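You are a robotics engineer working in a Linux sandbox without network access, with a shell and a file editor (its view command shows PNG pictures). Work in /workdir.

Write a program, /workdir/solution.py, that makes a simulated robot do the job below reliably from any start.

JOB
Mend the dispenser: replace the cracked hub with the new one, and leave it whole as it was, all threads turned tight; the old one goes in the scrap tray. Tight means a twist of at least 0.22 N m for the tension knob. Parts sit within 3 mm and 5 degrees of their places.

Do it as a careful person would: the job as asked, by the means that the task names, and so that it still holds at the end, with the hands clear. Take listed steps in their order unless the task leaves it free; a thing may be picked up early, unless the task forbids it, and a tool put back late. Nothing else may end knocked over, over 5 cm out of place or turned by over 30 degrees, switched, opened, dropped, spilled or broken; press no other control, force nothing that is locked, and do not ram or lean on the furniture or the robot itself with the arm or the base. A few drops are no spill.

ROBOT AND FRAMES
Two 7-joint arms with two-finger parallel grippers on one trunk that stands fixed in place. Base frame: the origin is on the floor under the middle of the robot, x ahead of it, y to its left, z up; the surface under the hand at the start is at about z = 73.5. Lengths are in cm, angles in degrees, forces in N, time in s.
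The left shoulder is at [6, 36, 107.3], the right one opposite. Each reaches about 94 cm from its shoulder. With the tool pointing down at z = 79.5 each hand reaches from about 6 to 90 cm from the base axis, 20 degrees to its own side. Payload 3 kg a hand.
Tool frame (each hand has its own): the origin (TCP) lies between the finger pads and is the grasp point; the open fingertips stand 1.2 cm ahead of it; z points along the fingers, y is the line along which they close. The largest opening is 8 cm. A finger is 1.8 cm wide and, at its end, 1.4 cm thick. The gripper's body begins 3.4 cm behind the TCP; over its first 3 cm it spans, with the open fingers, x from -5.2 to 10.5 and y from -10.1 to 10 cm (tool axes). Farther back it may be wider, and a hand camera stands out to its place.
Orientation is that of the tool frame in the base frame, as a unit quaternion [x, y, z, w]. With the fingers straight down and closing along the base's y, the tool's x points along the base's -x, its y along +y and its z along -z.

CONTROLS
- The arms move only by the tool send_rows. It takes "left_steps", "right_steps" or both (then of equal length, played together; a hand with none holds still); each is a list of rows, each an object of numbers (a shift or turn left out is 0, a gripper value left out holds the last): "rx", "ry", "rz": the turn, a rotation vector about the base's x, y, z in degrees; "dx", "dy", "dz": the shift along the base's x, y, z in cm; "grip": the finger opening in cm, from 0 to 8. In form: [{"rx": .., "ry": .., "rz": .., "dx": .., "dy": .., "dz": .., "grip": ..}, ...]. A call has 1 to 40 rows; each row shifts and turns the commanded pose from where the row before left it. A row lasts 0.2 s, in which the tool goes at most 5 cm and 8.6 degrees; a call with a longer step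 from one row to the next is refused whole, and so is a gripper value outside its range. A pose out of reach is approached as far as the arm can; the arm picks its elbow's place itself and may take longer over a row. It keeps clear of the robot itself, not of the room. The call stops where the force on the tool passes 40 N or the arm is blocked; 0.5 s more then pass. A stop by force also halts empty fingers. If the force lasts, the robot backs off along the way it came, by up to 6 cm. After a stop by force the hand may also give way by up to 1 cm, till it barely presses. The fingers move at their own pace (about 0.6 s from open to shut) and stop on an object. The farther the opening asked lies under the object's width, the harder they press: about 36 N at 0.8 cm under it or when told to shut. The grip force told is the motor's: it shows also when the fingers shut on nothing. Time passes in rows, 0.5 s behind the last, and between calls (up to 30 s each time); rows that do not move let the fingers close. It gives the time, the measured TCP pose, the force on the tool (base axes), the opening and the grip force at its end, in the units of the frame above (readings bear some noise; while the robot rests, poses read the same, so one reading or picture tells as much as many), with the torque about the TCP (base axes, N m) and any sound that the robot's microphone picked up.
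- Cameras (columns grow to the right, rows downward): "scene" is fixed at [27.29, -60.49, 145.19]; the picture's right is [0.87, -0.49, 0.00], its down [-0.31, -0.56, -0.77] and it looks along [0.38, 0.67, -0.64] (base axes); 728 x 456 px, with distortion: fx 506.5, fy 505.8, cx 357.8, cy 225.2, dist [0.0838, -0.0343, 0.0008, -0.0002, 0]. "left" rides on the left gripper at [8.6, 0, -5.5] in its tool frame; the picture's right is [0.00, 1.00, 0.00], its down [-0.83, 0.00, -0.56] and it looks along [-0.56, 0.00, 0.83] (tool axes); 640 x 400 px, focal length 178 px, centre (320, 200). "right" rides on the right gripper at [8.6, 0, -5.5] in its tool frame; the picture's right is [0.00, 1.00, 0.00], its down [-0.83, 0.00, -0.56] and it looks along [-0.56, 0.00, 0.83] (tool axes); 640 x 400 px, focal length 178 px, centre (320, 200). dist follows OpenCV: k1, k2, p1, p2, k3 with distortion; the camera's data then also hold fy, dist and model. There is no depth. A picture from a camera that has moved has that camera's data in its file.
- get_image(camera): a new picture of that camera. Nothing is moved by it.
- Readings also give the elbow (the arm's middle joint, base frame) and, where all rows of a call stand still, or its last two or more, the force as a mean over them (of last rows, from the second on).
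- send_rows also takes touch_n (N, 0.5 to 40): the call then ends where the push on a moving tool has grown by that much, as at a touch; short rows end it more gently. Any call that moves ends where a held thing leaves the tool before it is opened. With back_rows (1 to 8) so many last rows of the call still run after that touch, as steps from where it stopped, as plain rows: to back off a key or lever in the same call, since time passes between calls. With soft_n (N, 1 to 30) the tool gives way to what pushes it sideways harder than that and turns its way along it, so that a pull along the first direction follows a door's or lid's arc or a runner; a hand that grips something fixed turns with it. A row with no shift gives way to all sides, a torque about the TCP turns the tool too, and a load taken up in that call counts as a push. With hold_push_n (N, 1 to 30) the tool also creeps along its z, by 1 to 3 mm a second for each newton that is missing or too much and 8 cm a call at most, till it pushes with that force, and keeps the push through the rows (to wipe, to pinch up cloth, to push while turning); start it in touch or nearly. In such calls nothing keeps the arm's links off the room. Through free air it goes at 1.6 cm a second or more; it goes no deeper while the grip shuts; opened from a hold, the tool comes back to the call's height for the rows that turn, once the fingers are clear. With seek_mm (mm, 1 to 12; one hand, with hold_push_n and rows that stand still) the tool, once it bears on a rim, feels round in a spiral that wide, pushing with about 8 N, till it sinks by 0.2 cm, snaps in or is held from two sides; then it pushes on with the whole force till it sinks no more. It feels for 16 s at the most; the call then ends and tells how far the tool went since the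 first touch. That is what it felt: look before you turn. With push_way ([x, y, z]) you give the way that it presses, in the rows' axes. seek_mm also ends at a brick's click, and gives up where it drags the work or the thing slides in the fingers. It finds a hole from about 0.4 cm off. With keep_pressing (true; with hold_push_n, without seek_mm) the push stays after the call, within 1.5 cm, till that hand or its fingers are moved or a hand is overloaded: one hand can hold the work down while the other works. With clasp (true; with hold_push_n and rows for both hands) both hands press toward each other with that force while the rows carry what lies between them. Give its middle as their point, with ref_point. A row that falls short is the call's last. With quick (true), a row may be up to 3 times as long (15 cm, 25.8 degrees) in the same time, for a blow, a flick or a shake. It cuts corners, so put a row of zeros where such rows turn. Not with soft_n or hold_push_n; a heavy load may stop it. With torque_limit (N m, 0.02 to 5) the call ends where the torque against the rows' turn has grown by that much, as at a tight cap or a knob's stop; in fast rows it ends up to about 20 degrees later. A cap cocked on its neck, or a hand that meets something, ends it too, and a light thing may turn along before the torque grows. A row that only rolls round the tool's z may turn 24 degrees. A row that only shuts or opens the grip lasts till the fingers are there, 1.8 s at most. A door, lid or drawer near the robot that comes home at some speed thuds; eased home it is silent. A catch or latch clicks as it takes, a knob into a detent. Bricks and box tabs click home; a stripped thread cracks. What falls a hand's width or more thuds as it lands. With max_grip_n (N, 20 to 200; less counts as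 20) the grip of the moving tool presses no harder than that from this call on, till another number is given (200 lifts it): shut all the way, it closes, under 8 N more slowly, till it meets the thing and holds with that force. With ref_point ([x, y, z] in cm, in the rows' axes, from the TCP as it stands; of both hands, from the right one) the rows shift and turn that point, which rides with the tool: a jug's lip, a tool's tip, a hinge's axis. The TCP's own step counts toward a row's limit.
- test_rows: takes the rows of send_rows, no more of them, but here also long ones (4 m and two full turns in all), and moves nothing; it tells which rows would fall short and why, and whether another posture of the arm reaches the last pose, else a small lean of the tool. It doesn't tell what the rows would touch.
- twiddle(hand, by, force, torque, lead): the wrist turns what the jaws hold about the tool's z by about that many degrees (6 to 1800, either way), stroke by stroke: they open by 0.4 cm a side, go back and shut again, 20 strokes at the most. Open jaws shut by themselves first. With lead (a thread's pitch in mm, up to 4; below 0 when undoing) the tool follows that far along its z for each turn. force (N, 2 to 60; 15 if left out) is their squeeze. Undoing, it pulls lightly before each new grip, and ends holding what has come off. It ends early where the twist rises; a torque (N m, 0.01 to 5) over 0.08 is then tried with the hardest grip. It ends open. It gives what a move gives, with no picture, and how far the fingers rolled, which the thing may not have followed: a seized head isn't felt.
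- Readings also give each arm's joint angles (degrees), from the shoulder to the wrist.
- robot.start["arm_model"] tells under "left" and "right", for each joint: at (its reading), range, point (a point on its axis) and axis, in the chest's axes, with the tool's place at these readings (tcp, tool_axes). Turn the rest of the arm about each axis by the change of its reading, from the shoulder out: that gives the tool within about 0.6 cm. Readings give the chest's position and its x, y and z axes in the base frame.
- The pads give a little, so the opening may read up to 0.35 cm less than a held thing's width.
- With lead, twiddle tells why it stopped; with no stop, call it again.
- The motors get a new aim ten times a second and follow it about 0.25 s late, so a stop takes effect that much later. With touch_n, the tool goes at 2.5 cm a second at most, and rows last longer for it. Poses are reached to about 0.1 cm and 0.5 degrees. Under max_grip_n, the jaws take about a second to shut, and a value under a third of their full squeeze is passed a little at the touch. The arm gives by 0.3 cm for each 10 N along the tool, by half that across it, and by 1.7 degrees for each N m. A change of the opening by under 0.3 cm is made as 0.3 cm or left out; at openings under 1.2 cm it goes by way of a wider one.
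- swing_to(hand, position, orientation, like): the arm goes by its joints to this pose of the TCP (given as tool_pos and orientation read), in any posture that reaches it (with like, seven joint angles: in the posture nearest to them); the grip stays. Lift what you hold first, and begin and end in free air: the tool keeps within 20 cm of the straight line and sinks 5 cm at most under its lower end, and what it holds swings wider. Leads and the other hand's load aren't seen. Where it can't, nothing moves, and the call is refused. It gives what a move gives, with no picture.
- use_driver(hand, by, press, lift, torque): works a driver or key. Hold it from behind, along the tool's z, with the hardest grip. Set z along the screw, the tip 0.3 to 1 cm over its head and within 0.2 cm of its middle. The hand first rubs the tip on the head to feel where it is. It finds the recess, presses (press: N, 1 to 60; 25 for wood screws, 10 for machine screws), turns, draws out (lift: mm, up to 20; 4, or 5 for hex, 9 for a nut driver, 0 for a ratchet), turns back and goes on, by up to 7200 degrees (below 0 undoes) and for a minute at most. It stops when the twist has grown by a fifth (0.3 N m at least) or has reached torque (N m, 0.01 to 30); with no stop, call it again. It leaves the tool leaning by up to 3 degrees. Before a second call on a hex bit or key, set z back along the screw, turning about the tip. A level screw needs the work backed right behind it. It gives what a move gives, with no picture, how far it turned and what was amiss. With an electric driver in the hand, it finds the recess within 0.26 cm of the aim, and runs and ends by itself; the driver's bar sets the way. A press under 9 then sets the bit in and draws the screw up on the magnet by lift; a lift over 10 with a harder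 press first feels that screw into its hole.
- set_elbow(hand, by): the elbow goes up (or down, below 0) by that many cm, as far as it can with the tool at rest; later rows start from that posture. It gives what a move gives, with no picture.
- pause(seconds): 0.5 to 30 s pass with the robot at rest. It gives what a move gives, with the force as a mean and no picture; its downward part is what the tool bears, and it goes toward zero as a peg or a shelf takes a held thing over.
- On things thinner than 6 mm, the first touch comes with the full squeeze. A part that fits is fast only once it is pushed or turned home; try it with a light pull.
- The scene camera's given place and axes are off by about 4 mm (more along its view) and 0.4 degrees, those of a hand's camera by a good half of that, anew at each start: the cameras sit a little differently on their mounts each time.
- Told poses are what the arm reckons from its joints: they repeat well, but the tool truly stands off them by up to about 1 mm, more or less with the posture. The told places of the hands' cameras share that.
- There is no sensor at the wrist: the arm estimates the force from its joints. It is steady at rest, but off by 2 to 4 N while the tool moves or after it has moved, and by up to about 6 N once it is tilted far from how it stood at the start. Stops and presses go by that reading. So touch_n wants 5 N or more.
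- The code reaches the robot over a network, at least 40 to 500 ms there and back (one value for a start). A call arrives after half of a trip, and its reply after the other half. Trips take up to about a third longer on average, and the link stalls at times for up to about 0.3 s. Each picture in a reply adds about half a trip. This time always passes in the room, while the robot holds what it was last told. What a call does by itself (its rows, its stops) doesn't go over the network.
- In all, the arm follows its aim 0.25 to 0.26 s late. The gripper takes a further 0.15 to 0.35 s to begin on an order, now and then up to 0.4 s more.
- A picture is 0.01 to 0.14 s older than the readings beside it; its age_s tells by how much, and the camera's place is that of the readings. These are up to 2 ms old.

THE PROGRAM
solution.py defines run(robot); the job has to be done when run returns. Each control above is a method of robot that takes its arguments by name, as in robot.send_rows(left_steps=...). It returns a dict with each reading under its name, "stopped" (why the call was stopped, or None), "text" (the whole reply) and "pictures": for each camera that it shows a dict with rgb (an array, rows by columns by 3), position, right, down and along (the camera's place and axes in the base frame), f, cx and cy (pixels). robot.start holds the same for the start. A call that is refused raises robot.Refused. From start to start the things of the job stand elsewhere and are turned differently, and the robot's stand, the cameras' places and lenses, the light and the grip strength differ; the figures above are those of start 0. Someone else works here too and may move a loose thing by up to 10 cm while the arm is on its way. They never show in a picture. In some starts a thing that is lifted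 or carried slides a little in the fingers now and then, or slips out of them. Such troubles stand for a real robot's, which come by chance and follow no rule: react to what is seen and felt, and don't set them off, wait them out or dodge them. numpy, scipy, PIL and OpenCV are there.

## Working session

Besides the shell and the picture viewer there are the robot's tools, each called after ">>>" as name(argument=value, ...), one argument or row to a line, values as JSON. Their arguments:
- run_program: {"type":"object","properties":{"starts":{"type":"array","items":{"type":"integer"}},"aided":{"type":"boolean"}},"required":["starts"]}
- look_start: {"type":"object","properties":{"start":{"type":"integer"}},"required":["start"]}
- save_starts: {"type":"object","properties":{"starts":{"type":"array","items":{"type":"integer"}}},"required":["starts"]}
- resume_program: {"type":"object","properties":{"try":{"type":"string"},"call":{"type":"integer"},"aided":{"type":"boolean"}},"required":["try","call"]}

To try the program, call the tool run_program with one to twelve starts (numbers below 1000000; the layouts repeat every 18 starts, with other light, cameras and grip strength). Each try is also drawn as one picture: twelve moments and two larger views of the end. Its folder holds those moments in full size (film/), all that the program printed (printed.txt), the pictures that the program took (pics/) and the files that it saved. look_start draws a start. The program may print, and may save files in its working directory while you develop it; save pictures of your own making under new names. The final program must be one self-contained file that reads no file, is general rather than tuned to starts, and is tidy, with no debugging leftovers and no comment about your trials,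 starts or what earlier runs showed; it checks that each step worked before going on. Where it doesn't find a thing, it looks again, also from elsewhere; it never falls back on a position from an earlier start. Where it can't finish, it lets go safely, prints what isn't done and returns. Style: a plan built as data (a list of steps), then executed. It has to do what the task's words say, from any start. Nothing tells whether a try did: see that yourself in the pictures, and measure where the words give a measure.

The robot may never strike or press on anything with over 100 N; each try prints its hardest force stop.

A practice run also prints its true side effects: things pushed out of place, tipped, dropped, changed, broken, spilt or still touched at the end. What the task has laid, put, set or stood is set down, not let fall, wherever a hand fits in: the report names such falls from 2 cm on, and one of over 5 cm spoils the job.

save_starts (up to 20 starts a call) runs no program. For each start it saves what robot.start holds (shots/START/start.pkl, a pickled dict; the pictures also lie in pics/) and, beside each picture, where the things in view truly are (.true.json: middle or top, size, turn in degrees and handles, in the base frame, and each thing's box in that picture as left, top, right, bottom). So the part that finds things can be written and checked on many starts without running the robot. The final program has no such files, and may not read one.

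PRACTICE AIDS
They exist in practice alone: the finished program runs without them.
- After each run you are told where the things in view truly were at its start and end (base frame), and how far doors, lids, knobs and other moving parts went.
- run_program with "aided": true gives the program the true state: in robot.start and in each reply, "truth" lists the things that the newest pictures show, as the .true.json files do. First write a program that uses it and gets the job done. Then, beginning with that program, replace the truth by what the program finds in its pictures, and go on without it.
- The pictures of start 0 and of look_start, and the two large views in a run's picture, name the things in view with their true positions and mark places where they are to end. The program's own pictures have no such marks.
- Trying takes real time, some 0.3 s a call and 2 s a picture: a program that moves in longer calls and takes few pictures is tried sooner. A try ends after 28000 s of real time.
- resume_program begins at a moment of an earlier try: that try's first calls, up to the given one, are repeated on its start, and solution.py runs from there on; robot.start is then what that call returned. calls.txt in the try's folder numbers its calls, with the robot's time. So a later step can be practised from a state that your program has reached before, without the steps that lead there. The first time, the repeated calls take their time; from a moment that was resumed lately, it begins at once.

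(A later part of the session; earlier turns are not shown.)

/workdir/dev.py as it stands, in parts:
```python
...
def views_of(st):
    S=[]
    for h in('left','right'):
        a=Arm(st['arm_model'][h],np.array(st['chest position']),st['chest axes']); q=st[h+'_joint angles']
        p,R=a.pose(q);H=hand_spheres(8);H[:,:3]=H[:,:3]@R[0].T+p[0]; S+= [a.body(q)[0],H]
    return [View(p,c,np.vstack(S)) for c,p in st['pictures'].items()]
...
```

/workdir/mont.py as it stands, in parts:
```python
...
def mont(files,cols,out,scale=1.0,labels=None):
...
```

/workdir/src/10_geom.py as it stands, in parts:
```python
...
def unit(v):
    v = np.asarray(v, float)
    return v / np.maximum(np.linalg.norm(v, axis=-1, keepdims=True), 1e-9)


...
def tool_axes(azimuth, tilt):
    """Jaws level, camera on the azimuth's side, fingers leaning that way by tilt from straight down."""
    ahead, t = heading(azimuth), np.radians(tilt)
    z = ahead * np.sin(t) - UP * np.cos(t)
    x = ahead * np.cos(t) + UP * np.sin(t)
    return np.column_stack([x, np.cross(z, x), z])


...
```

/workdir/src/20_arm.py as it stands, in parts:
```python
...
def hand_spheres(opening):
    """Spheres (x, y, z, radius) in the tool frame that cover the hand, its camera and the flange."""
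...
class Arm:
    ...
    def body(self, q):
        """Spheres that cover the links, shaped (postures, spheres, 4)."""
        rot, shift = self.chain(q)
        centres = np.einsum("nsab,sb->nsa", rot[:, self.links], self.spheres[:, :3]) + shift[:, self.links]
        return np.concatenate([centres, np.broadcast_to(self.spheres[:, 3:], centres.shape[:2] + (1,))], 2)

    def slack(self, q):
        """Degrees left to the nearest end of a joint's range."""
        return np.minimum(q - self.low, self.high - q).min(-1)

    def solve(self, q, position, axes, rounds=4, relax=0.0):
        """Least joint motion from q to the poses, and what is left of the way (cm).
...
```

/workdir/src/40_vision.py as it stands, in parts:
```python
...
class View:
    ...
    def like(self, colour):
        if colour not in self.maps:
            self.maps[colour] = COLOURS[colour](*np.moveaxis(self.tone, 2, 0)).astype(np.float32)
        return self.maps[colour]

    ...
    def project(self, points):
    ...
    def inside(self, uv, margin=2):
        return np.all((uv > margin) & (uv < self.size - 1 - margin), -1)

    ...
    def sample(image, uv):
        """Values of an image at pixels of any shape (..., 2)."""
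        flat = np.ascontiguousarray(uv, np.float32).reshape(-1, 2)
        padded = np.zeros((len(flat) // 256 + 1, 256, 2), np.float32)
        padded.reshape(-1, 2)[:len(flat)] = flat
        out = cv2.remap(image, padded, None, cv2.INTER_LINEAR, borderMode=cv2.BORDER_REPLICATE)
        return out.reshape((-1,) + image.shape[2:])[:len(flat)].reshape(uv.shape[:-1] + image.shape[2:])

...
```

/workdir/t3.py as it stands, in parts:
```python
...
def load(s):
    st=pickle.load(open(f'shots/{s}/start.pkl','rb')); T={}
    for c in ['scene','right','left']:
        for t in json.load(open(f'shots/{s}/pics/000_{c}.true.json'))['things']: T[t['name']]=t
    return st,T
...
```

```bash
cd /workdir && cat dev.py t5.py base0.py mont.py t1.py t3.py
```

```text
import pickle,json,time,glob,sys
exec(''.join(open(f).read() for f in sorted(glob.glob('/workdir/src/[1-4]*.py'))))
from t3 import load
def views_of(st):
    S=[]
    for h in('left','right'):
        a=Arm(st['arm_model'][h],np.array(st['chest position']),st['chest axes']); q=st[h+'_joint angles']
        p,R=a.pose(q);H=hand_spheres(8);H[:,:3]=H[:,:3]@R[0].T+p[0]; S+= [a.body(q)[0],H]
    return [View(p,c,np.vstack(S)) for c,p in st['pictures'].items()]
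def draw(view,things,others=()):
    im=np.ascontiguousarray(view.rgb[...,::-1].astype(np.uint8))
    for t in things:
        if t is None: continue
        P,uv,n,_=view.outline(t,200 if t.radius>6 else 60)
        for u in uv[view.inside(uv)]: im[int(round(u[1])),int(round(u[0]))]=(255,0,255)
    return im
from dev import *
from mont import mont
ims=[]
for s in eval(sys.argv[1]):
    st,T=load(s); t0=time.time(); V=views_of(st); X=make_things()
    L=find_leaflet(X['leaflet'],V); t1=time.time(); O=[L] if L else []
    out=f'{s} L '+(str(L.position[:2].round(1))+' %.0f'%bearing(L.axes[:,0]) if L else 'None'); F=[L]
    if 'leaflet' in T: out+=str((T['leaflet']['centre'][:2],T['leaflet']['yaw']+90))
    for n,k in [('foot','dispenser foot'),('new hub','hub'),('tray','scrap tray')]:
        f=find(X[n],V,O); F.append(f)
        if f is None: out+=f' | {n} NONE'; continue
        tr=T[k]['centre'] if k in T else T['scrap']['top']
        out+=f' | {n} {np.round(f.middle[:2]-tr[:2],1)} t{f.tilt:.0f} m{match(f,V,O)[0]:.2f}'
        if n=='tray': out+=' yaw %.0f'%((bearing(f.axes[:,0])-T['scrap']['yaw']+90)%180-90)
    print(out,'%.1f %.1f'%(t1-t0,time.time()-t1))
    if len(ims)<6: ims+=[draw(v,F) for v in V]
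mont(ims,3,'v/z.png',0.9)
import numpy as np, pickle, cv2
from scipy.spatial.transform import Rotation as Rot
class Dev:
    def __init__(s,robot):
        s.r=robot; s.last=robot.start; s.n=0
    def pose(s,h):
        return np.array(s.last[h+'_tool_pos'],float), Rot.from_quat(s.last[h+'_orientation'])
    def upd(s,r):
        if 'left_tool_pos' in r: s.last=r
        return r
    def rows(s,h,p,R=None,step=3.0,ang=7.0,grip=None):
        p0,R0=s.pose(h); R=R0 if R is None else R
        d=np.array(p,float)-p0; w=(R*R0.inv()).as_rotvec(degrees=True)
        n=int(max(1,np.ceil(np.linalg.norm(d)/step),np.ceil(np.linalg.norm(w)/ang)))
        row=dict(zip(['dx','dy','dz','rx','ry','rz'],[float(v) for v in np.r_[d,w]/n]))
        if grip is not None: row['grip']=grip
        return [dict(row) for _ in range(n)]
    def move(s,h,p,R=None,step=3.0,ang=7.0,grip=None,**kw):
        rows=s.rows(h,p,R,step,ang,grip)
        for i in range(0,len(rows),40):
            r=s.upd(s.r.send_rows(**{h+'_steps':rows[i:i+40]},**kw))
            if r['stopped']: break
        return r
    def grip(s,h,w,**kw):
        return s.upd(s.r.send_rows(**{h+'_steps':[{'grip':w}]},**kw))
    def pic(s,c,name):
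        r=s.upd(s.r.get_image(camera=c)); p=r['pictures'][c]
        pickle.dump(dict(pic=p,read={k:v for k,v in s.last.items() if k!='pictures'}),open(name+'.pkl','wb'))
        cv2.imwrite(name+'.png',p['rgb'][...,::-1]); return p
    def show(s,h,tag=''):
        l=s.last; print(tag,h,l['time_s'],l[h+'_tool_pos'],l[h+'_orientation'],'F',l[h+'_wrist_force'],'M',l[h+'_moment'],'w',l[h+'_gripper_width'],l[h+'_grasp_force'],'q',l[h+'_joint angles'])
def frame(z,x):
    z=np.array(z,float);z/=np.linalg.norm(z);x=np.array(x,float);x=x-z*(x@z);x/=np.linalg.norm(x)
    return Rot.from_matrix(np.c_[x,np.cross(z,x),z])
def tool(az,tilt):
    "tool leaning `tilt` from straight down towards azimuth az; camera on the far/upper side for tilt>0"
    a,t=np.radians([az,tilt]); h=np.array([np.cos(a),np.sin(a),0])
    return frame(h*np.sin(t)+[0,0,-np.cos(t)], h*np.cos(t)+[0,0,np.sin(t)])
def truth(d,c,tag=''):
    r=d.r.get_image(camera=c)
    print('TRUTH',tag,'; '.join(f"{t['name'].split()[-1] if t['name']!='cracked hub' else 'old'} {t.get('centre')} y{t['yaw']} t{t.get('tilt')}" for t in r['truth'] if t['name'] not in('scrap','leaflet')))
    return {t['name']:t for t in r['truth']}
def extra(r):
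    print('   >>',' / '.join(l for l in r['text'].split('\n') if not l.startswith(('left_','right_','chest','time_s','left j','right j'))))
up=np.array([0,0,1.])
def spot(R,A,zz,back=0,z0=0.3):
    z=R.apply([0,0,1]); hz=np.array([z[0],z[1],0]); hz/=max(1e-9,np.linalg.norm(hz))
    return np.array([A[0],A[1],zz])-z0*z-back*hz
import sys,cv2,numpy as np
def mont(files,cols,out,scale=1.0,labels=None):
    ims=[cv2.imread(f) if isinstance(f,str) else f for f in files]
    ims=[cv2.resize(i,None,fx=scale,fy=scale,interpolation=cv2.INTER_CUBIC if scale>1 else cv2.INTER_AREA) for i in ims]
    h=max(i.shape[0] for i in ims);w=max(i.shape[1] for i in ims)
    rows=(len(ims)+cols-1)//cols
    M=np.zeros((rows*h,cols*w,3),np.uint8)
    for k,i in enumerate(ims):
        r,c=divmod(k,cols);M[r*h:r*h+i.shape[0],c*w:c*w+i.shape[1]]=i
        cv2.putText(M,str(labels[k] if labels else k),(c*w+4,r*h+18),0,0.6,(0,255,255),2)
    cv2.imwrite(out,M)
import pickle,cv2,numpy as np
from scipy.spatial.transform import Rotation as Rot
def proj(c,P):
    d=np.atleast_2d(P)-c['position']; z=d@c['along']; x=d@c['right']/z; y=d@c['down']/z
    if 'dist' in c:
        k1,k2,p1,p2,k3=c['dist']; r2=x*x+y*y; g=1+k1*r2+k2*r2**2+k3*r2**3
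        x,y=x*g+2*p1*x*y+p2*(r2+2*x*x), y*g+p1*(r2+2*y*y)+2*p2*x*y
    return np.c_[c['f']*x+c['cx'],c.get('fy',c['f'])*y+c['cy']]
if __name__=='__main__':
  out=[]
  for name,ax,sh in [('hand0',0,-1.5),('hand2',1,0)]:
    d=pickle.load(open(f'runs/002_start0/{name}.pkl','rb'));c=d['pic'];r=d['read']
    R=Rot.from_quat(r['right_orientation']).as_matrix();p=np.array(r['right_tool_pos'])
    S=36;a,z=np.meshgrid(np.arange(-12,12,1/S),np.arange(-15,3,1/S))
    L=np.zeros(a.shape+(3,));L[...,ax]=a;L[...,2]=z
    uv=proj(c,(L.reshape(-1,3)@R.T+p)).reshape(a.shape+(2,)).astype(np.float32)
    im=cv2.remap(np.ascontiguousarray(c['rgb'][...,::-1]),uv[...,0],uv[...,1],cv2.INTER_CUBIC)
    for i in range(-12,12):
        for j in range(-15,3): cv2.circle(im,((i+12)*S,(j+15)*S),2 if i%5 or j%5 else 4,(0,0,255) if i and j else (255,0,0),-1)
    out.append(im)
  cv2.imwrite('v/z.png',np.hstack(out))
import pickle,json,cv2,numpy as np
from t1 import proj
from scipy.spatial.transform import Rotation as Rot
def load(s):
    st=pickle.load(open(f'shots/{s}/start.pkl','rb')); T={}
    for c in ['scene','right','left']:
        for t in json.load(open(f'shots/{s}/pics/000_{c}.true.json'))['things']: T[t['name']]=t
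    return st,T
if __name__=='__main__':
  D={}
  for s in range(54):
    st,T=load(s); A=np.array(T['dispenser foot']['centre'][:2])
    if s<20 and s%3==0:
      for h in('left','right'):
        c=st['pictures'][h];R=Rot.from_quat(st[h+'_orientation']).as_matrix()
        print(s,h,np.round(R.T@(c['position']-st[h+'_tool_pos']),2),np.round(R.T@c['along'],4),np.round(R.T@c['right'],4),c['f'])
    if 'leaflet' in T: print(s,'leaf',T['leaflet']['centre'],T['leaflet']['yaw'],A)
    for cn,c in st['pictures'].items():
        im=cv2.blur(c['rgb'],(3,3)).astype(float)
        def col(P):
            u,v=np.round(proj(c,P)[0]).astype(int)
            return im[v,u] if 0<=u<im.shape[1] and 0<=v<im.shape[0] else None
        to=c['position'][:2]-A; to/=np.linalg.norm(to)
        W=[col([x,y,73.5]) for x in range(40,80,4) for y in range(-30,50,4)]; W=np.median([w for w in W if w is not None],0)
        H=T['hub']['centre'] if 'hub' in T else [0,0,0]; Y=T['scrap']['top'] if 'scrap' in T else [0,0,0]
        th=c['position'][:2]-H[:2]; th/=np.linalg.norm(th)
        for n,P in dict(foot=[*(A+to*5),74.7],roll=[*(A+to*2.7),81],grip=[*(A+to*1.7),88],knob=[*A,95],hub=[*(H[:2]+th*2.2),74.5],tray=Y,plug=[*(A+to*2.6),84.7]).items():
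            v=col(P)
            if v is not None:
                l=np.log(v+8)-np.log(W+8); D.setdefault((cn=='scene',n),[]).append([l[0]-l[1],l[2]-l[1],l.mean()])
        l=np.log(W+8); D.setdefault((cn=='scene','wood'),[]).append([l[0]-l[1],l[2]-l[1],l.mean()])
  for k in sorted(D): print(k,len(D[k]),np.percentile(D[k],[4,15,50,85,96],axis=0).T.round(2).tolist())
```

View /workdir/start0/pics/000_scene.png

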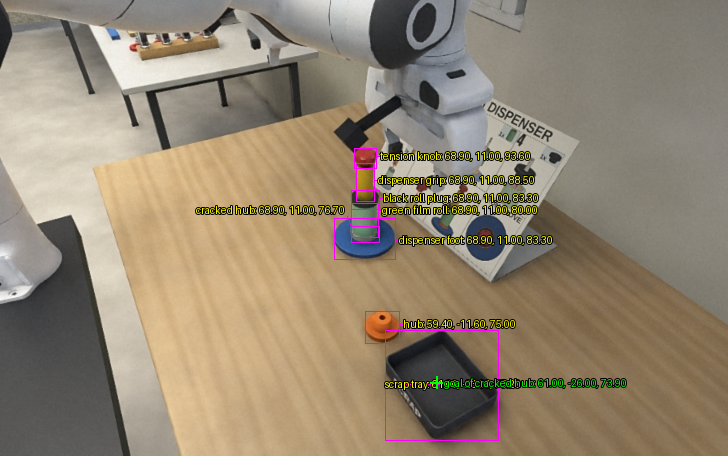

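```bash
cd /workdir && ls runs/*; python3 - <<'E'
from t3 import load
import numpy as np
for s in range(18):
    st,T=load(s)
    print(s,'foot',T['dispenser foot']['centre'][:2],'hub',T['hub']['centre'][:2] if 'hub' in T else None,'tray',T['scrap']['top'][:2],T['scrap']['yaw'],'leaf',T['leaflet']['centre'][:2] if 'leaflet' in T else None,T['leaflet']['yaw'] if 'leaflet' in T else None, st['left_tool_pos'],st['right_tool_pos'])
print(st['arm_model']['left'])
print(st.keys())
E
```

```text
runs/002_start0:
a0.pkl
a0.png
a1.pkl
a1.png
a2.pkl
a2.png
a2s.pkl
a2s.png
a3.pkl
a3.png
a3s.pkl
a3s.png
calls.txt
film
film.png
hand0.pkl
hand0.png
hand1.pkl
hand1.png
hand2.pkl
hand2.png
hand3.pkl
hand3.png
hand4.pkl
hand4.png
hand5.pkl
hand5.png
pics
printed.txt
solution.py

runs/003_start0:
calls.txt
film
film.png
k0.pkl
k0.png
k1.pkl
k1.png
k2.pkl
k2.png
pics
printed.txt
solution.py

runs/004_start0:
calls.txt
film
film.png
g0.pkl
g0.png
g1.pkl
g1.png
g2.pkl
g2.png
g2s.pkl
g2s.png
g3.pkl
g3.png
k2.pkl
k2.png
k3.pkl
k3.png
k3s.pkl
k3s.png
k4.pkl
k4.png
pics
printed.txt
r0.pkl
r0.png
solution.py

runs/005_start0:
calls.txt
film
film.png
h0.pkl
h0.png
h1.pkl
h1.png
h1s.pkl
h1s.png
h2.pkl
h2.png
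h2s.pkl
h2s.png
h3.pkl
h3.png
h4.pkl
h4.png
h4s.pkl
h4s.png
pics
printed.txt
r0.pkl
r0.png
r1.pkl
r1.png
r2.pkl
r2.png
r2s.pkl
r2s.png
r3.pkl
r3.png
r3s.pkl
r3s.png
r4.pkl
r4.png
solution.py

runs/006_start0:
calls.txt
film
film.png
h1.pkl
h1.png
h2.pkl
h2.png
h2s.pkl
h2s.png
h2t.pkl
h2t.png
h3.pkl
h3.png
h4.pkl
h4.png
h4s.pkl
h4s.png
pics
printed.txt
solution.py

runs/007_start0:
calls.txt
film
film.png
n0.pkl
n0.png
n1.pkl
n1.png
n2.pkl
n2.png
n3.pkl
n3.png
n4.pkl
n4.png
n5.pkl
n5.png
pics
printed.txt
solution.py

runs/008_start0:
calls.txt
film
film.png
p0.pkl
p0.png
p1.pkl
p1.png
p2.pkl
p2.png
p3.pkl
p3.png
p4.pkl
p4.png
p5.pkl
p5.png
p6.pkl
p6.png
p7.pkl
p7.png
pics
printed.txt
solution.py

runs/009_start0:
calls.txt
film
film.png
pics
printed.txt
solution.py
0 foot [68.9, 11.0] hub [59.4, -11.6] tray [61.0, -26.0] -90.0 leaf None None [59.84, 34.79, 108.1] [60.98, -15.1, 109.52]
1 foot [67.1, 19.6] hub [74.8, 3.6] tray [74.8, -11.3] 5.0 leaf None None [56.89, 38.14, 111.26] [51.82, -8.03, 115.19]
2 foot [63.7, 6.6] hub [78.3, -8.4] tray [61.0, -21.0] -90.0 leaf [88.7, 22.7] -96.0 [57.43, 21.41, 114.05] [62.64, -25.15, 106.78]
3 foot [73.9, 25.3] hub [61.1, 11.5] tray [71.0, -16.0] -90.0 leaf None None [51.93, 34.81, 111.23] [63.97, -13.15, 115.28]
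4 foot [55.7, 17.2] hub [72.7, 7.3] tray [58.8, -5.5] 167.0 leaf None None [53.39, 38.82, 111.46] [53.5, -6.18, 114.47]
5 foot [80.2, 32.2] hub [79.5, 13.2] tray [85.7, -7.2] 62.0 leaf None None [54.77, 43.05, 107.86] [60.31, -4.74, 111.31]
6 foot [72.2, 19.6] hub [75.6, -0.5] tray [66.0, -16.0] -90.0 leaf None None [50.0, 36.98, 109.57] [52.91, -10.44, 112.65]
7 foot [64.2, 13.0] hub [79.3, 23.0] tray [66.0, -11.0] -90.0 leaf None None [43.34, 32.06, 108.17] [53.42, -17.01, 106.18]
8 foot [68.7, 19.6] hub [79.2, -0.1] tray [71.0, -16.0] -90.0 leaf None None [44.84, 33.91, 108.61] [56.86, -17.03, 113.07]
9 foot [69.6, 21.2] hub [78.0, 6.6] tray [66.0, -11.0] -90.0 leaf None None [43.96, 28.72, 114.99] [64.54, -8.6, 112.04]
10 foot [60.4, 8.1] hub [68.7, -7.6] tray [56.0, -26.0] -90.0 leaf None None [54.46, 23.08, 111.96] [60.35, -23.65, 113.96]
11 foot [69.2, 10.0] hub [79.7, -6.5] tray [66.0, -16.0] -90.0 leaf None None [55.55, 33.48, 107.07] [63.51, -21.46, 110.3]
12 foot [64.2, 8.3] hub [85.5, 19.0] tray [66.0, -16.0] -90.0 leaf None None [47.57, 20.07, 105.97] [60.94, -15.3, 108.99]
13 foot [67.2, -1.6] hub [87.1, -10.4] tray [71.0, -26.0] -90.0 leaf None None [60.1, 13.63, 113.38] [58.14, -30.06, 106.85]
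14 foot [72.4, 30.4] hub [69.0, 12.0] tray [71.0, -6.0] -90.0 leaf None None [55.77, 40.9, 104.76] [56.66, -7.31, 114.13]
15 foot [70.4, 19.1] hub [74.3, 6.0] tray [71.0, -16.0] -90.0 leaf None None [52.3, 41.37, 115.25] [63.79, -14.9, 106.64]
16 foot [66.6, 25.8] hub [73.1, 5.8] tray [61.0, -6.0] -90.0 leaf None None [45.79, 37.05, 113.5] [60.46, -9.73, 111.73]
17 foot [58.5, 6.0] hub [71.4, 2.4] tray [65.3, -16.6] 21.0 leaf [90.2, 7.3] -94.0 [61.97, 30.53, 106.13] [60.53, -25.63, 105.95]
{'at': [5.65, 3.02, -0.08, 116.28, -0.02, 60.67, 5.52], 'range': [[-164.0, 164.0], [-99.0, 99.0], [-164.0, 164.0], [6.0, 174.0], [-164.0, 164.0], [-33.0, 179.0], [-209.0, 119.0]], 'point': [[6.0, 36.0, 0.0], [6.0, 36.0, 0.0], [7.66, 35.84, 31.56], [15.86, 35.04, 31.12], [53.21, 31.39, 19.52], [53.21, 31.39, 19.52], [61.97, 30.54, 8.83]], 'axis': [[0.0, 0.0, -1.0], [0.0984, 0.9951, 0.0], [-0.0525, 0.0052, -0.9986], [0.0971, 0.9953, 0.0001], [-0.8679, 0.0846, 0.4894], [0.0972, 0.9953, 0.0004], [-0.0005, -0.0003, 1.0]], 'slides': [False, False, False, False, False, False, False], 'tcp': [61.97, 30.55, -1.17], 'tool_axes': [[-1.0, 0.001, -0.0005], [0.001, 1.0, 0.0003], [0.0005, 0.0003, -1.0]]}
dict_keys(['stopped', 'text', 'time_s', 'left_tool_pos', 'left_orientation', 'left_wrist_force', 'left_moment', 'left_gripper_width', 'left_grasp_force', 'left_joint angles', 'left_elbow', 'right_tool_pos', 'right_orientation', 'right_wrist_force', 'right_moment', 'right_gripper_width', 'right_grasp_force', 'right_joint angles', 'right_elbow', 'chest position', 'chest axes', 'pictures', 'arm_model'])
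```

```bash
cd /workdir && python3 - <<'E'
from mont import mont
R='runs/'
f=[R+'004_start0/k3.png',R+'004_start0/g2.png',R+'005_start0/r2.png',R+'006_start0/h2.png',R+'007_start0/n2.png',R+'007_start0/n3.png',R+'008_start0/p1.png',R+'008_start0/p4.png',R+'008_start0/p6.png']
mont(f,3,'v/z.png',0.8,[x[5:8]+x[-7:-4] for x in f])
E
cat runs/007_start0/solution.py | sed -n '/^def run/,$p'; cat runs/008_start0/solution.py | sed -n '/^def run/,$p'
```

```text
def run(robot):
    d=Dev(robot); h='left'; A=[68.9,11]; T=[61,-26]; N=[59.4,-11.6]
    R=tool(-75,42)
    d.move(h,d.pose(h)[0]+up*4)
    extra(d.move(h,spot(R,T,100),R)); d.show(h)
    extra(d.move(h,spot(R,T,81),R)); d.show(h)
    extra(d.move(h,spot(R,T,75),R,step=0.3,touch_n=6)); d.show(h,'tray'); truth(d,h)
    extra(d.grip(h,7)); truth(d,h); d.move(h,d.pose(h)[0]+up*20); truth(d,h)
    R=tool(-88,67)
    extra(d.move(h,spot(R,N,95,5),R,grip=8)); d.show(h)
    extra(d.move(h,spot(R,N,79,0,0.45),R)); d.show(h)
    extra(d.move(h,spot(R,N,75.5,0,0.45),R,step=0.15,touch_n=6)); d.show(h,'table')
    d.move(h,d.pose(h)[0]+up*0.15); d.show(h); d.pic(h,'n0')
    extra(d.grip(h,0)); d.show(h); d.pic(h,'n1')
    d.move(h,d.pose(h)[0]+up*22); d.show(h); d.pic(h,'n2'); truth(d,h)
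    R=tool(-65,67)
    d.move(h,spot(R,A,99,0,0.45),R); d.move(h,spot(R,A,97,0,0.45),R); d.show(h); truth(d,h); d.pic(h,'n3')
    extra(d.move(h,spot(R,A,93,0,0.45),R,step=0.2,touch_n=7)); d.show(h); truth(d,h); d.pic(h,'n4')
    extra(d.move(h,spot(R,A,77,0,0.45),R,step=0.5,touch_n=8)); d.show(h); truth(d,h); d.pic(h,'n5')
    d.grip(h,8); truth(d,h)
    d.move(h,spot(R,A,79,0,0.45),R)
    extra(d.move(h,spot(R,A,79,-2.5,0.45),R,step=0.1,touch_n=6)); d.show(h,'camera'); print(spot(R,A,79,0,0.45)); truth(d,h)
    d.move(h,spot(R,A,80,4),R);d.move(h,spot(R,A,91,4),R); d.grip(h,0)
    extra(d.move(h,spot(R,A,91,-1),R,step=0.1,touch_n=15)); d.show(h,'push'); truth(d,h)
    d.move(h,spot(R,A,91,4),R); truth(d,h)
def run(robot):
    d=Dev(robot); h='left'; A=[68.9,11]; B=[66.4,32.5]
    d.move(h,d.pose(h)[0]+up*12,grip=8)
    R=tool(-65,78)
    d.move(h,spot(R,B,103,7),R)
    rng=np.random.default_rng(0); out=[]
    for k in range(10):
        v=rng.normal(size=3)*0.6
        d.upd(robot.send_rows(left_steps=[dict(dx=v[0],dy=v[1],dz=v[2])])); d.upd(robot.send_rows(left_steps=[dict(dx=-v[0],dy=-v[1],dz=-v[2])]))
        out.append(d.pose(h)[0])
    print(np.round(np.array(out)-spot(R,B,103,7),2).T)
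    d.move(h,spot(R,B,80,7),R); d.pic(h,'p0'); d.move(h,spot(R,B,80),R,step=1); d.grip(h,0); d.show(h); d.pic(h,'p1')
    d.move(h,d.pose(h)[0]+up*21); d.move(h,spot(R,A,101),R); d.pic(h,'p2'); truth(d,h)
    extra(d.move(h,spot(R,A,94),R,step=0.5,touch_n=7)); d.show(h); d.pic(h,'p3'); truth(d,h)
    extra(d.move(h,spot(R,A,89),R,step=0.3,touch_n=7)); d.show(h); d.pic(h,'p4'); truth(d,h)
    extra(d.move(h,spot(R,A,81),R,step=0.4,touch_n=7)); d.show(h); d.pic(h,'p5'); truth(d,h)
    d.grip(h,8); d.move(h,spot(R,A,83,6),R); d.move(h,spot(R,A,104,6),R); truth(d,h)
    R=tool(180,0); G=[49.9,15]
    d.move(h,spot(tool(-120,0),A,105),tool(-120,0)); d.move(h,[49.9,15,100],R); d.move(h,[49.9,15,79.8],R); d.grip(h,0); d.show(h)
    d.move(h,[49.9,15,101],R); d.move(h,[68.9,11,101],R); d.move(h,[68.9,11,100],R); d.show(h); d.pic(h,'p6')
    extra(d.move(h,[68.9,11,90],R,step=0.4,touch_n=7)); d.show(h); truth(d,h)
    d.grip(h,7); d.move(h,[68.9,11,101],R); d.move(h,[50,30,101],R); d.move(h,[50,30,75.75],R); d.grip(h,0); d.show(h)
    d.move(h,[50,30,98],R); d.move(h,[68.9,11,98],R); d.move(h,[68.9,11,96.5],R); d.show(h); truth(d,h)
    extra(d.move(h,[68.9,11,94],R,step=0.15,touch_n=6)); d.show(h); truth(d,h); d.pic(h,'p7')
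    for k in range(4):
        r=d.upd(robot.twiddle(hand=h,by=[360,1200,600,300][k],force=30,torque=0.33,lead=1.5)); extra(r); d.show(h); truth(d,h)
        if r['stopped']: break
```

View /workdir/v/z.png

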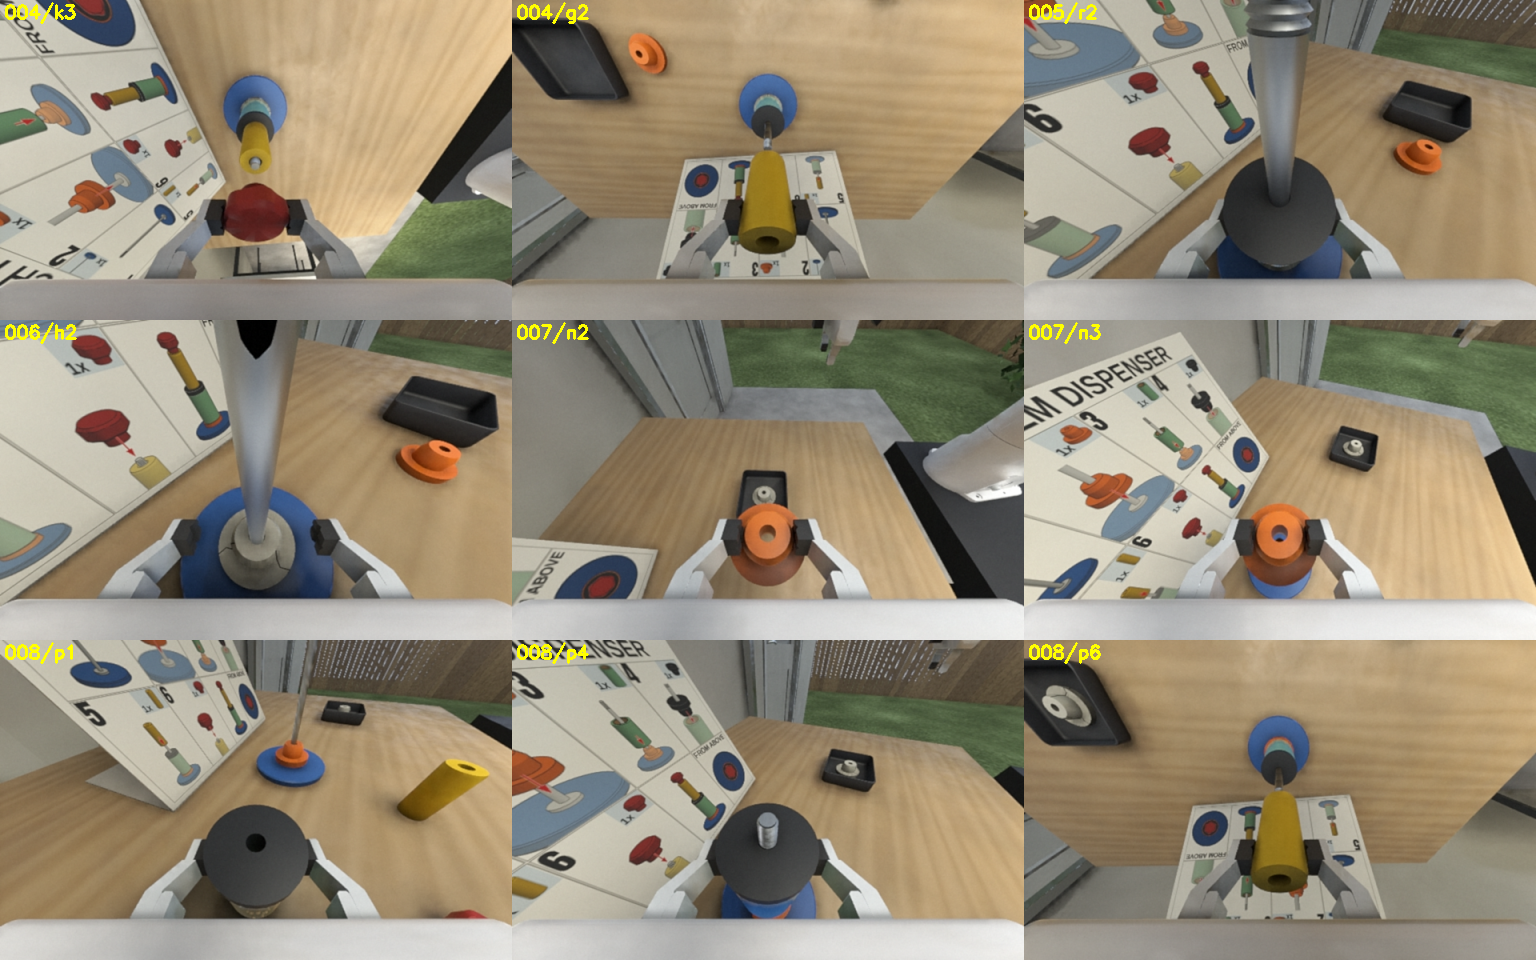

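```bash
cd /workdir && cat > t6.py <<'E'
from dev import *
C=[];Z=[];S=[];F=[];CH=[]
for s in range(54):
    st,T=load(s); Z.append(T['dispenser foot']['centre'][2]); CH.append(st['chest position'])
    c=st['pictures']['scene']; S.append([*c['position'],*c['along'],c['f']])
    for h in('left','right'):
        c=st['pictures'][h];R=Rotation.from_quat(st[h+'_orientation']).as_matrix()
        C.append([*(R.T@(c['position']-st[h+'_tool_pos'])),*(R.T@c['along']),*(R.T@c['right']),c['f']])
np.set_printoptions(precision=4,suppress=True,linewidth=150)
print(set(Z)); print(np.mean(C,0),np.std(C,0),sep='\n'); print(np.min(S,0),np.max(S,0),sep='\n'); print(np.min(CH,0),np.max(CH,0))
st,T=load(0); a=Arm(st['arm_model']['right'],np.array(st['chest position']),st['chest axes'])
grid=np.stack(np.meshgrid(np.arange(42.,90,3),np.arange(-30.,50,3),[75,90]),-1).reshape(-1,3)
res=[]
for x in (30,36,42,50):
  for y in (-70,-62,-55,-48):
    for z in (100,106,115):
      for az,t in [(180,0),(-120,-20),(60,60),(60,80),(45,75),(-140,-15)]:
        p=np.array([x,y,z],float);R=tool_axes(az,t)
        q,m=a.solve(st['right_joint angles'],p[None],R[None],24,0.3)
        if m[0]>0.2: continue
        H=hand_spheres(8);H[:,:3]=H[:,:3]@R.T+p; B=np.vstack([a.body(q)[0],H])
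        hid=[]
        for s in (0,1,2,3,4):
            v=load(s)[0]['pictures']['scene'] if 0 else None
        e=np.array(S)[:8,:3]
        rays=unit(grid[None]-e[:,None]); to=B[None,:,:3]-e[:,None]
        al=np.einsum('ega,esa->egs',rays,to); h=((to**2).sum(2)[:,None]-al**2<B[:,3]**2)&(al>0)
        res.append((h.any(2).mean().round(3),x,y,z,az,t,a.slack(q)[0].round(),q[0].round()))
res.sort(key=lambda r:r[:6])
for r in res[:12]+[r for r in res if r[2]>=-55][:12]: print(r)
E
python3 t6.py
```

```text
{83.3}
[  8.5631   0.0016  -5.4671  -0.5625   0.0001   0.8268   0.       1.      -0.     177.5   ]
[0.0286 0.0312 0.0251 0.0008 0.001  0.0006 0.001  0.     0.001  0.    ]
[  -2.64   -119.62    109.05     -0.0752   -0.9378   -0.8329  447.6   ]
[ 71.61   115.41   199.87     0.6439   0.9037  -0.2171 605.8   ]
[ -0.02  -0.02 107.28] [  0.03   0.03 107.33]
(np.float64(0.0), 30, -70, 100, 45, 75, np.float64(44.0), array([-45.,  12., -35., 130.,  57., 103.,  29.]))
(np.float64(0.0), 30, -70, 100, 60, 60, np.float64(48.0), array([-43.,   9., -32., 126.,  42.,  98.,  29.]))
(np.float64(0.0), 30, -70, 100, 60, 80, np.float64(55.0), array([-48.,  22., -31., 119.,  50., 117.,  23.]))
(np.float64(0.0), 30, -70, 106, 45, 75, np.float64(44.0), array([-46.,   4., -35., 130.,  55., 105.,  37.]))
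(np.float64(0.0), 30, -70, 106, 60, 60, np.float64(51.0), array([-43.,   3., -32., 123.,  40., 102.,  35.]))
(np.float64(0.0), 30, -70, 106, 60, 80, np.float64(56.0), array([-47.,  15., -33., 118.,  50., 121.,  29.]))
(np.float64(0.0), 30, -70, 115, 45, 75, np.float64(48.0), array([-46.,  -5., -35., 126.,  55., 108.,  48.]))
(np.float64(0.0), 30, -70, 115, 60, 60, np.float64(57.0), array([-43.,  -3., -32., 117.,  40., 110.,  44.]))
(np.float64(0.0), 30, -70, 115, 60, 80, np.float64(53.0), array([-47.,   7., -34., 115.,  52., 126.,  40.]))
(np.float64(0.0), 30, -62, 100, -140, -15, np.float64(15.0), array([-22., -34., -33., 159.,  -3.,  50., -88.]))
(np.float64(0.0), 30, -62, 100, 45, 75, np.float64(28.0), array([-44.,  -2., -33., 146.,  55.,  94.,  30.]))
(np.float64(0.0), 30, -62, 100, 60, 60, np.float64(33.0), array([-42.,  -5., -28., 141.,  40.,  89.,  33.]))
(np.float64(0.0), 30, -55, 100, -140, -15, np.float64(6.0), array([-21., -45., -27., 168.,  -5.,  51., -78.]))
(np.float64(0.0), 30, -55, 100, -120, -20, np.float64(10.0), array([ -18.,  -41.,  -32.,  164.,   -1.,   57., -102.]))
(np.float64(0.0), 30, -55, 100, 45, 75, np.float64(15.0), array([-45., -14., -29., 159.,  55.,  88.,  32.]))
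(np.float64(0.0), 30, -55, 100, 60, 60, np.float64(20.0), array([-43., -16., -23., 154.,  41.,  84.,  36.]))
(np.float64(0.0), 30, -55, 100, 60, 80, np.float64(26.0), array([-42.,  -2., -30., 148.,  49., 102.,  25.]))
(np.float64(0.0), 30, -55, 106, 45, 75, np.float64(16.0), array([-48., -24., -26., 158.,  53.,  91.,  43.]))
(np.float64(0.0), 30, -55, 106, 60, 60, np.float64(23.0), array([-45., -24., -21., 151.,  39.,  90.,  44.]))
(np.float64(0.0), 30, -55, 106, 60, 80, np.float64(26.0), array([-43., -11., -29., 148.,  48., 105.,  34.]))
(np.float64(0.0), 30, -55, 115, 45, 75, np.float64(21.0), array([-52., -34., -22., 153.,  54.,  97.,  56.]))
(np.float64(0.0), 30, -48, 100, 45, 75, np.float64(3.0), array([-48., -27., -22., 171.,  57.,  83.,  35.]))
(np.float64(0.0), 30, -48, 100, 60, 60, np.float64(9.0), array([-45., -28., -16., 165.,  44.,  81.,  40.]))
(np.float64(0.0), 30, -48, 100, 60, 80, np.float64(13.0), array([-41., -13., -26., 161.,  51.,  95.,  28.]))
```

```bash
cd /workdir && python3 - <<'E'
from mont import mont
f=[f'shots/{s}/pics/000_{c}.png' for s in (5,13) for c in ('scene','left','right')]
mont(f,3,'v/z.png',0.7)
E
```

```text
(no output)
```

View /workdir/v/z.png

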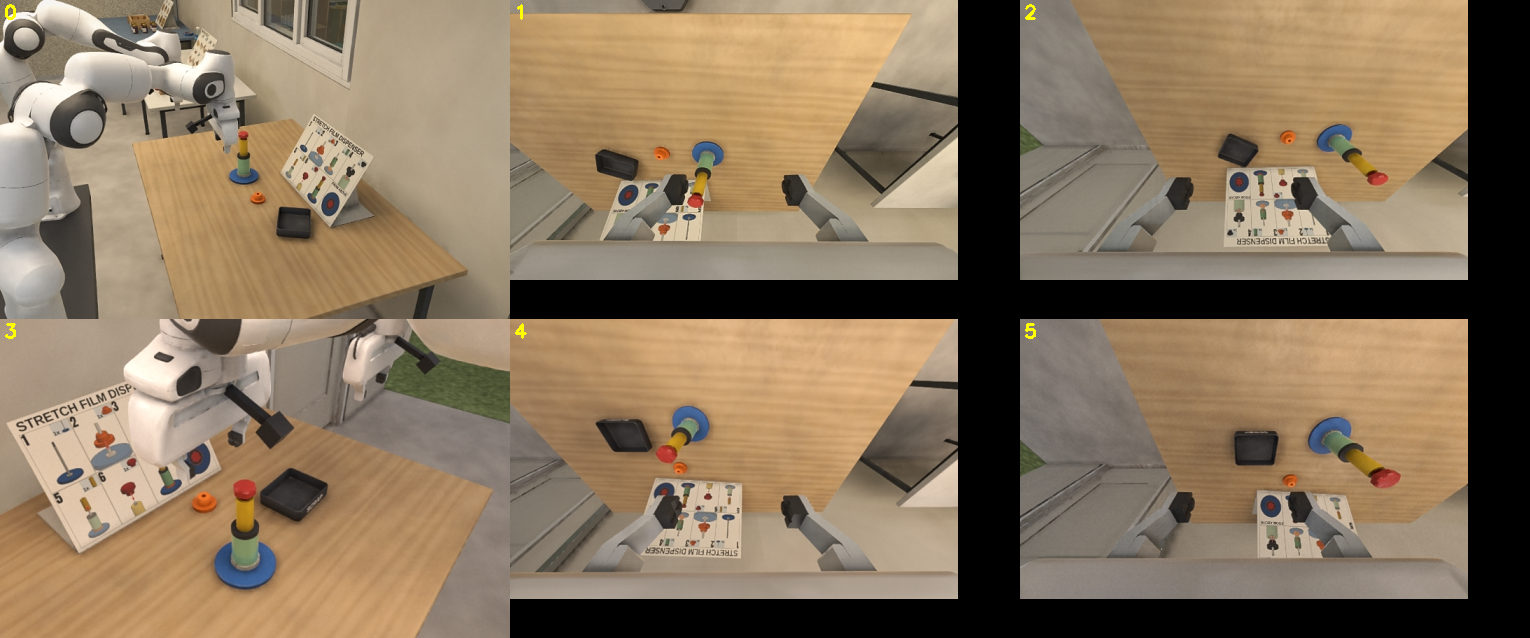

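```bash
cd /workdir && cat > t7.py <<'E'
from dev import *
from mont import mont
ims=[]
for s in range(18):
    st,T=load(s); V=views_of(st)
    g=np.stack(np.meshgrid(np.arange(15.,135,0.6),np.arange(100.,-100,-0.6),TABLE),-1)[:,:,0]
    acc=np.zeros(g.shape[:2]);
    im=np.zeros(g.shape[:2]+(3,),np.float32)
    for v in V:
        uv=v.project(g); ok=v.inside(uv); w=v.sample(v.like('wood'),uv)*ok
        acc=np.maximum(acc,w)
    im[:]=acc[...,None]*200
    for x in (30,40,50): im[:,int((x-15)/0.6)]=(0,0,255)
    for y in (-50,0,50): im[int((100-y)/0.6)]=(0,255,0)
    ims.append(im.astype(np.uint8))
mont(ims,9,'v/z.png',0.8)
E
python3 t7.py
```

```text
(no output)
```

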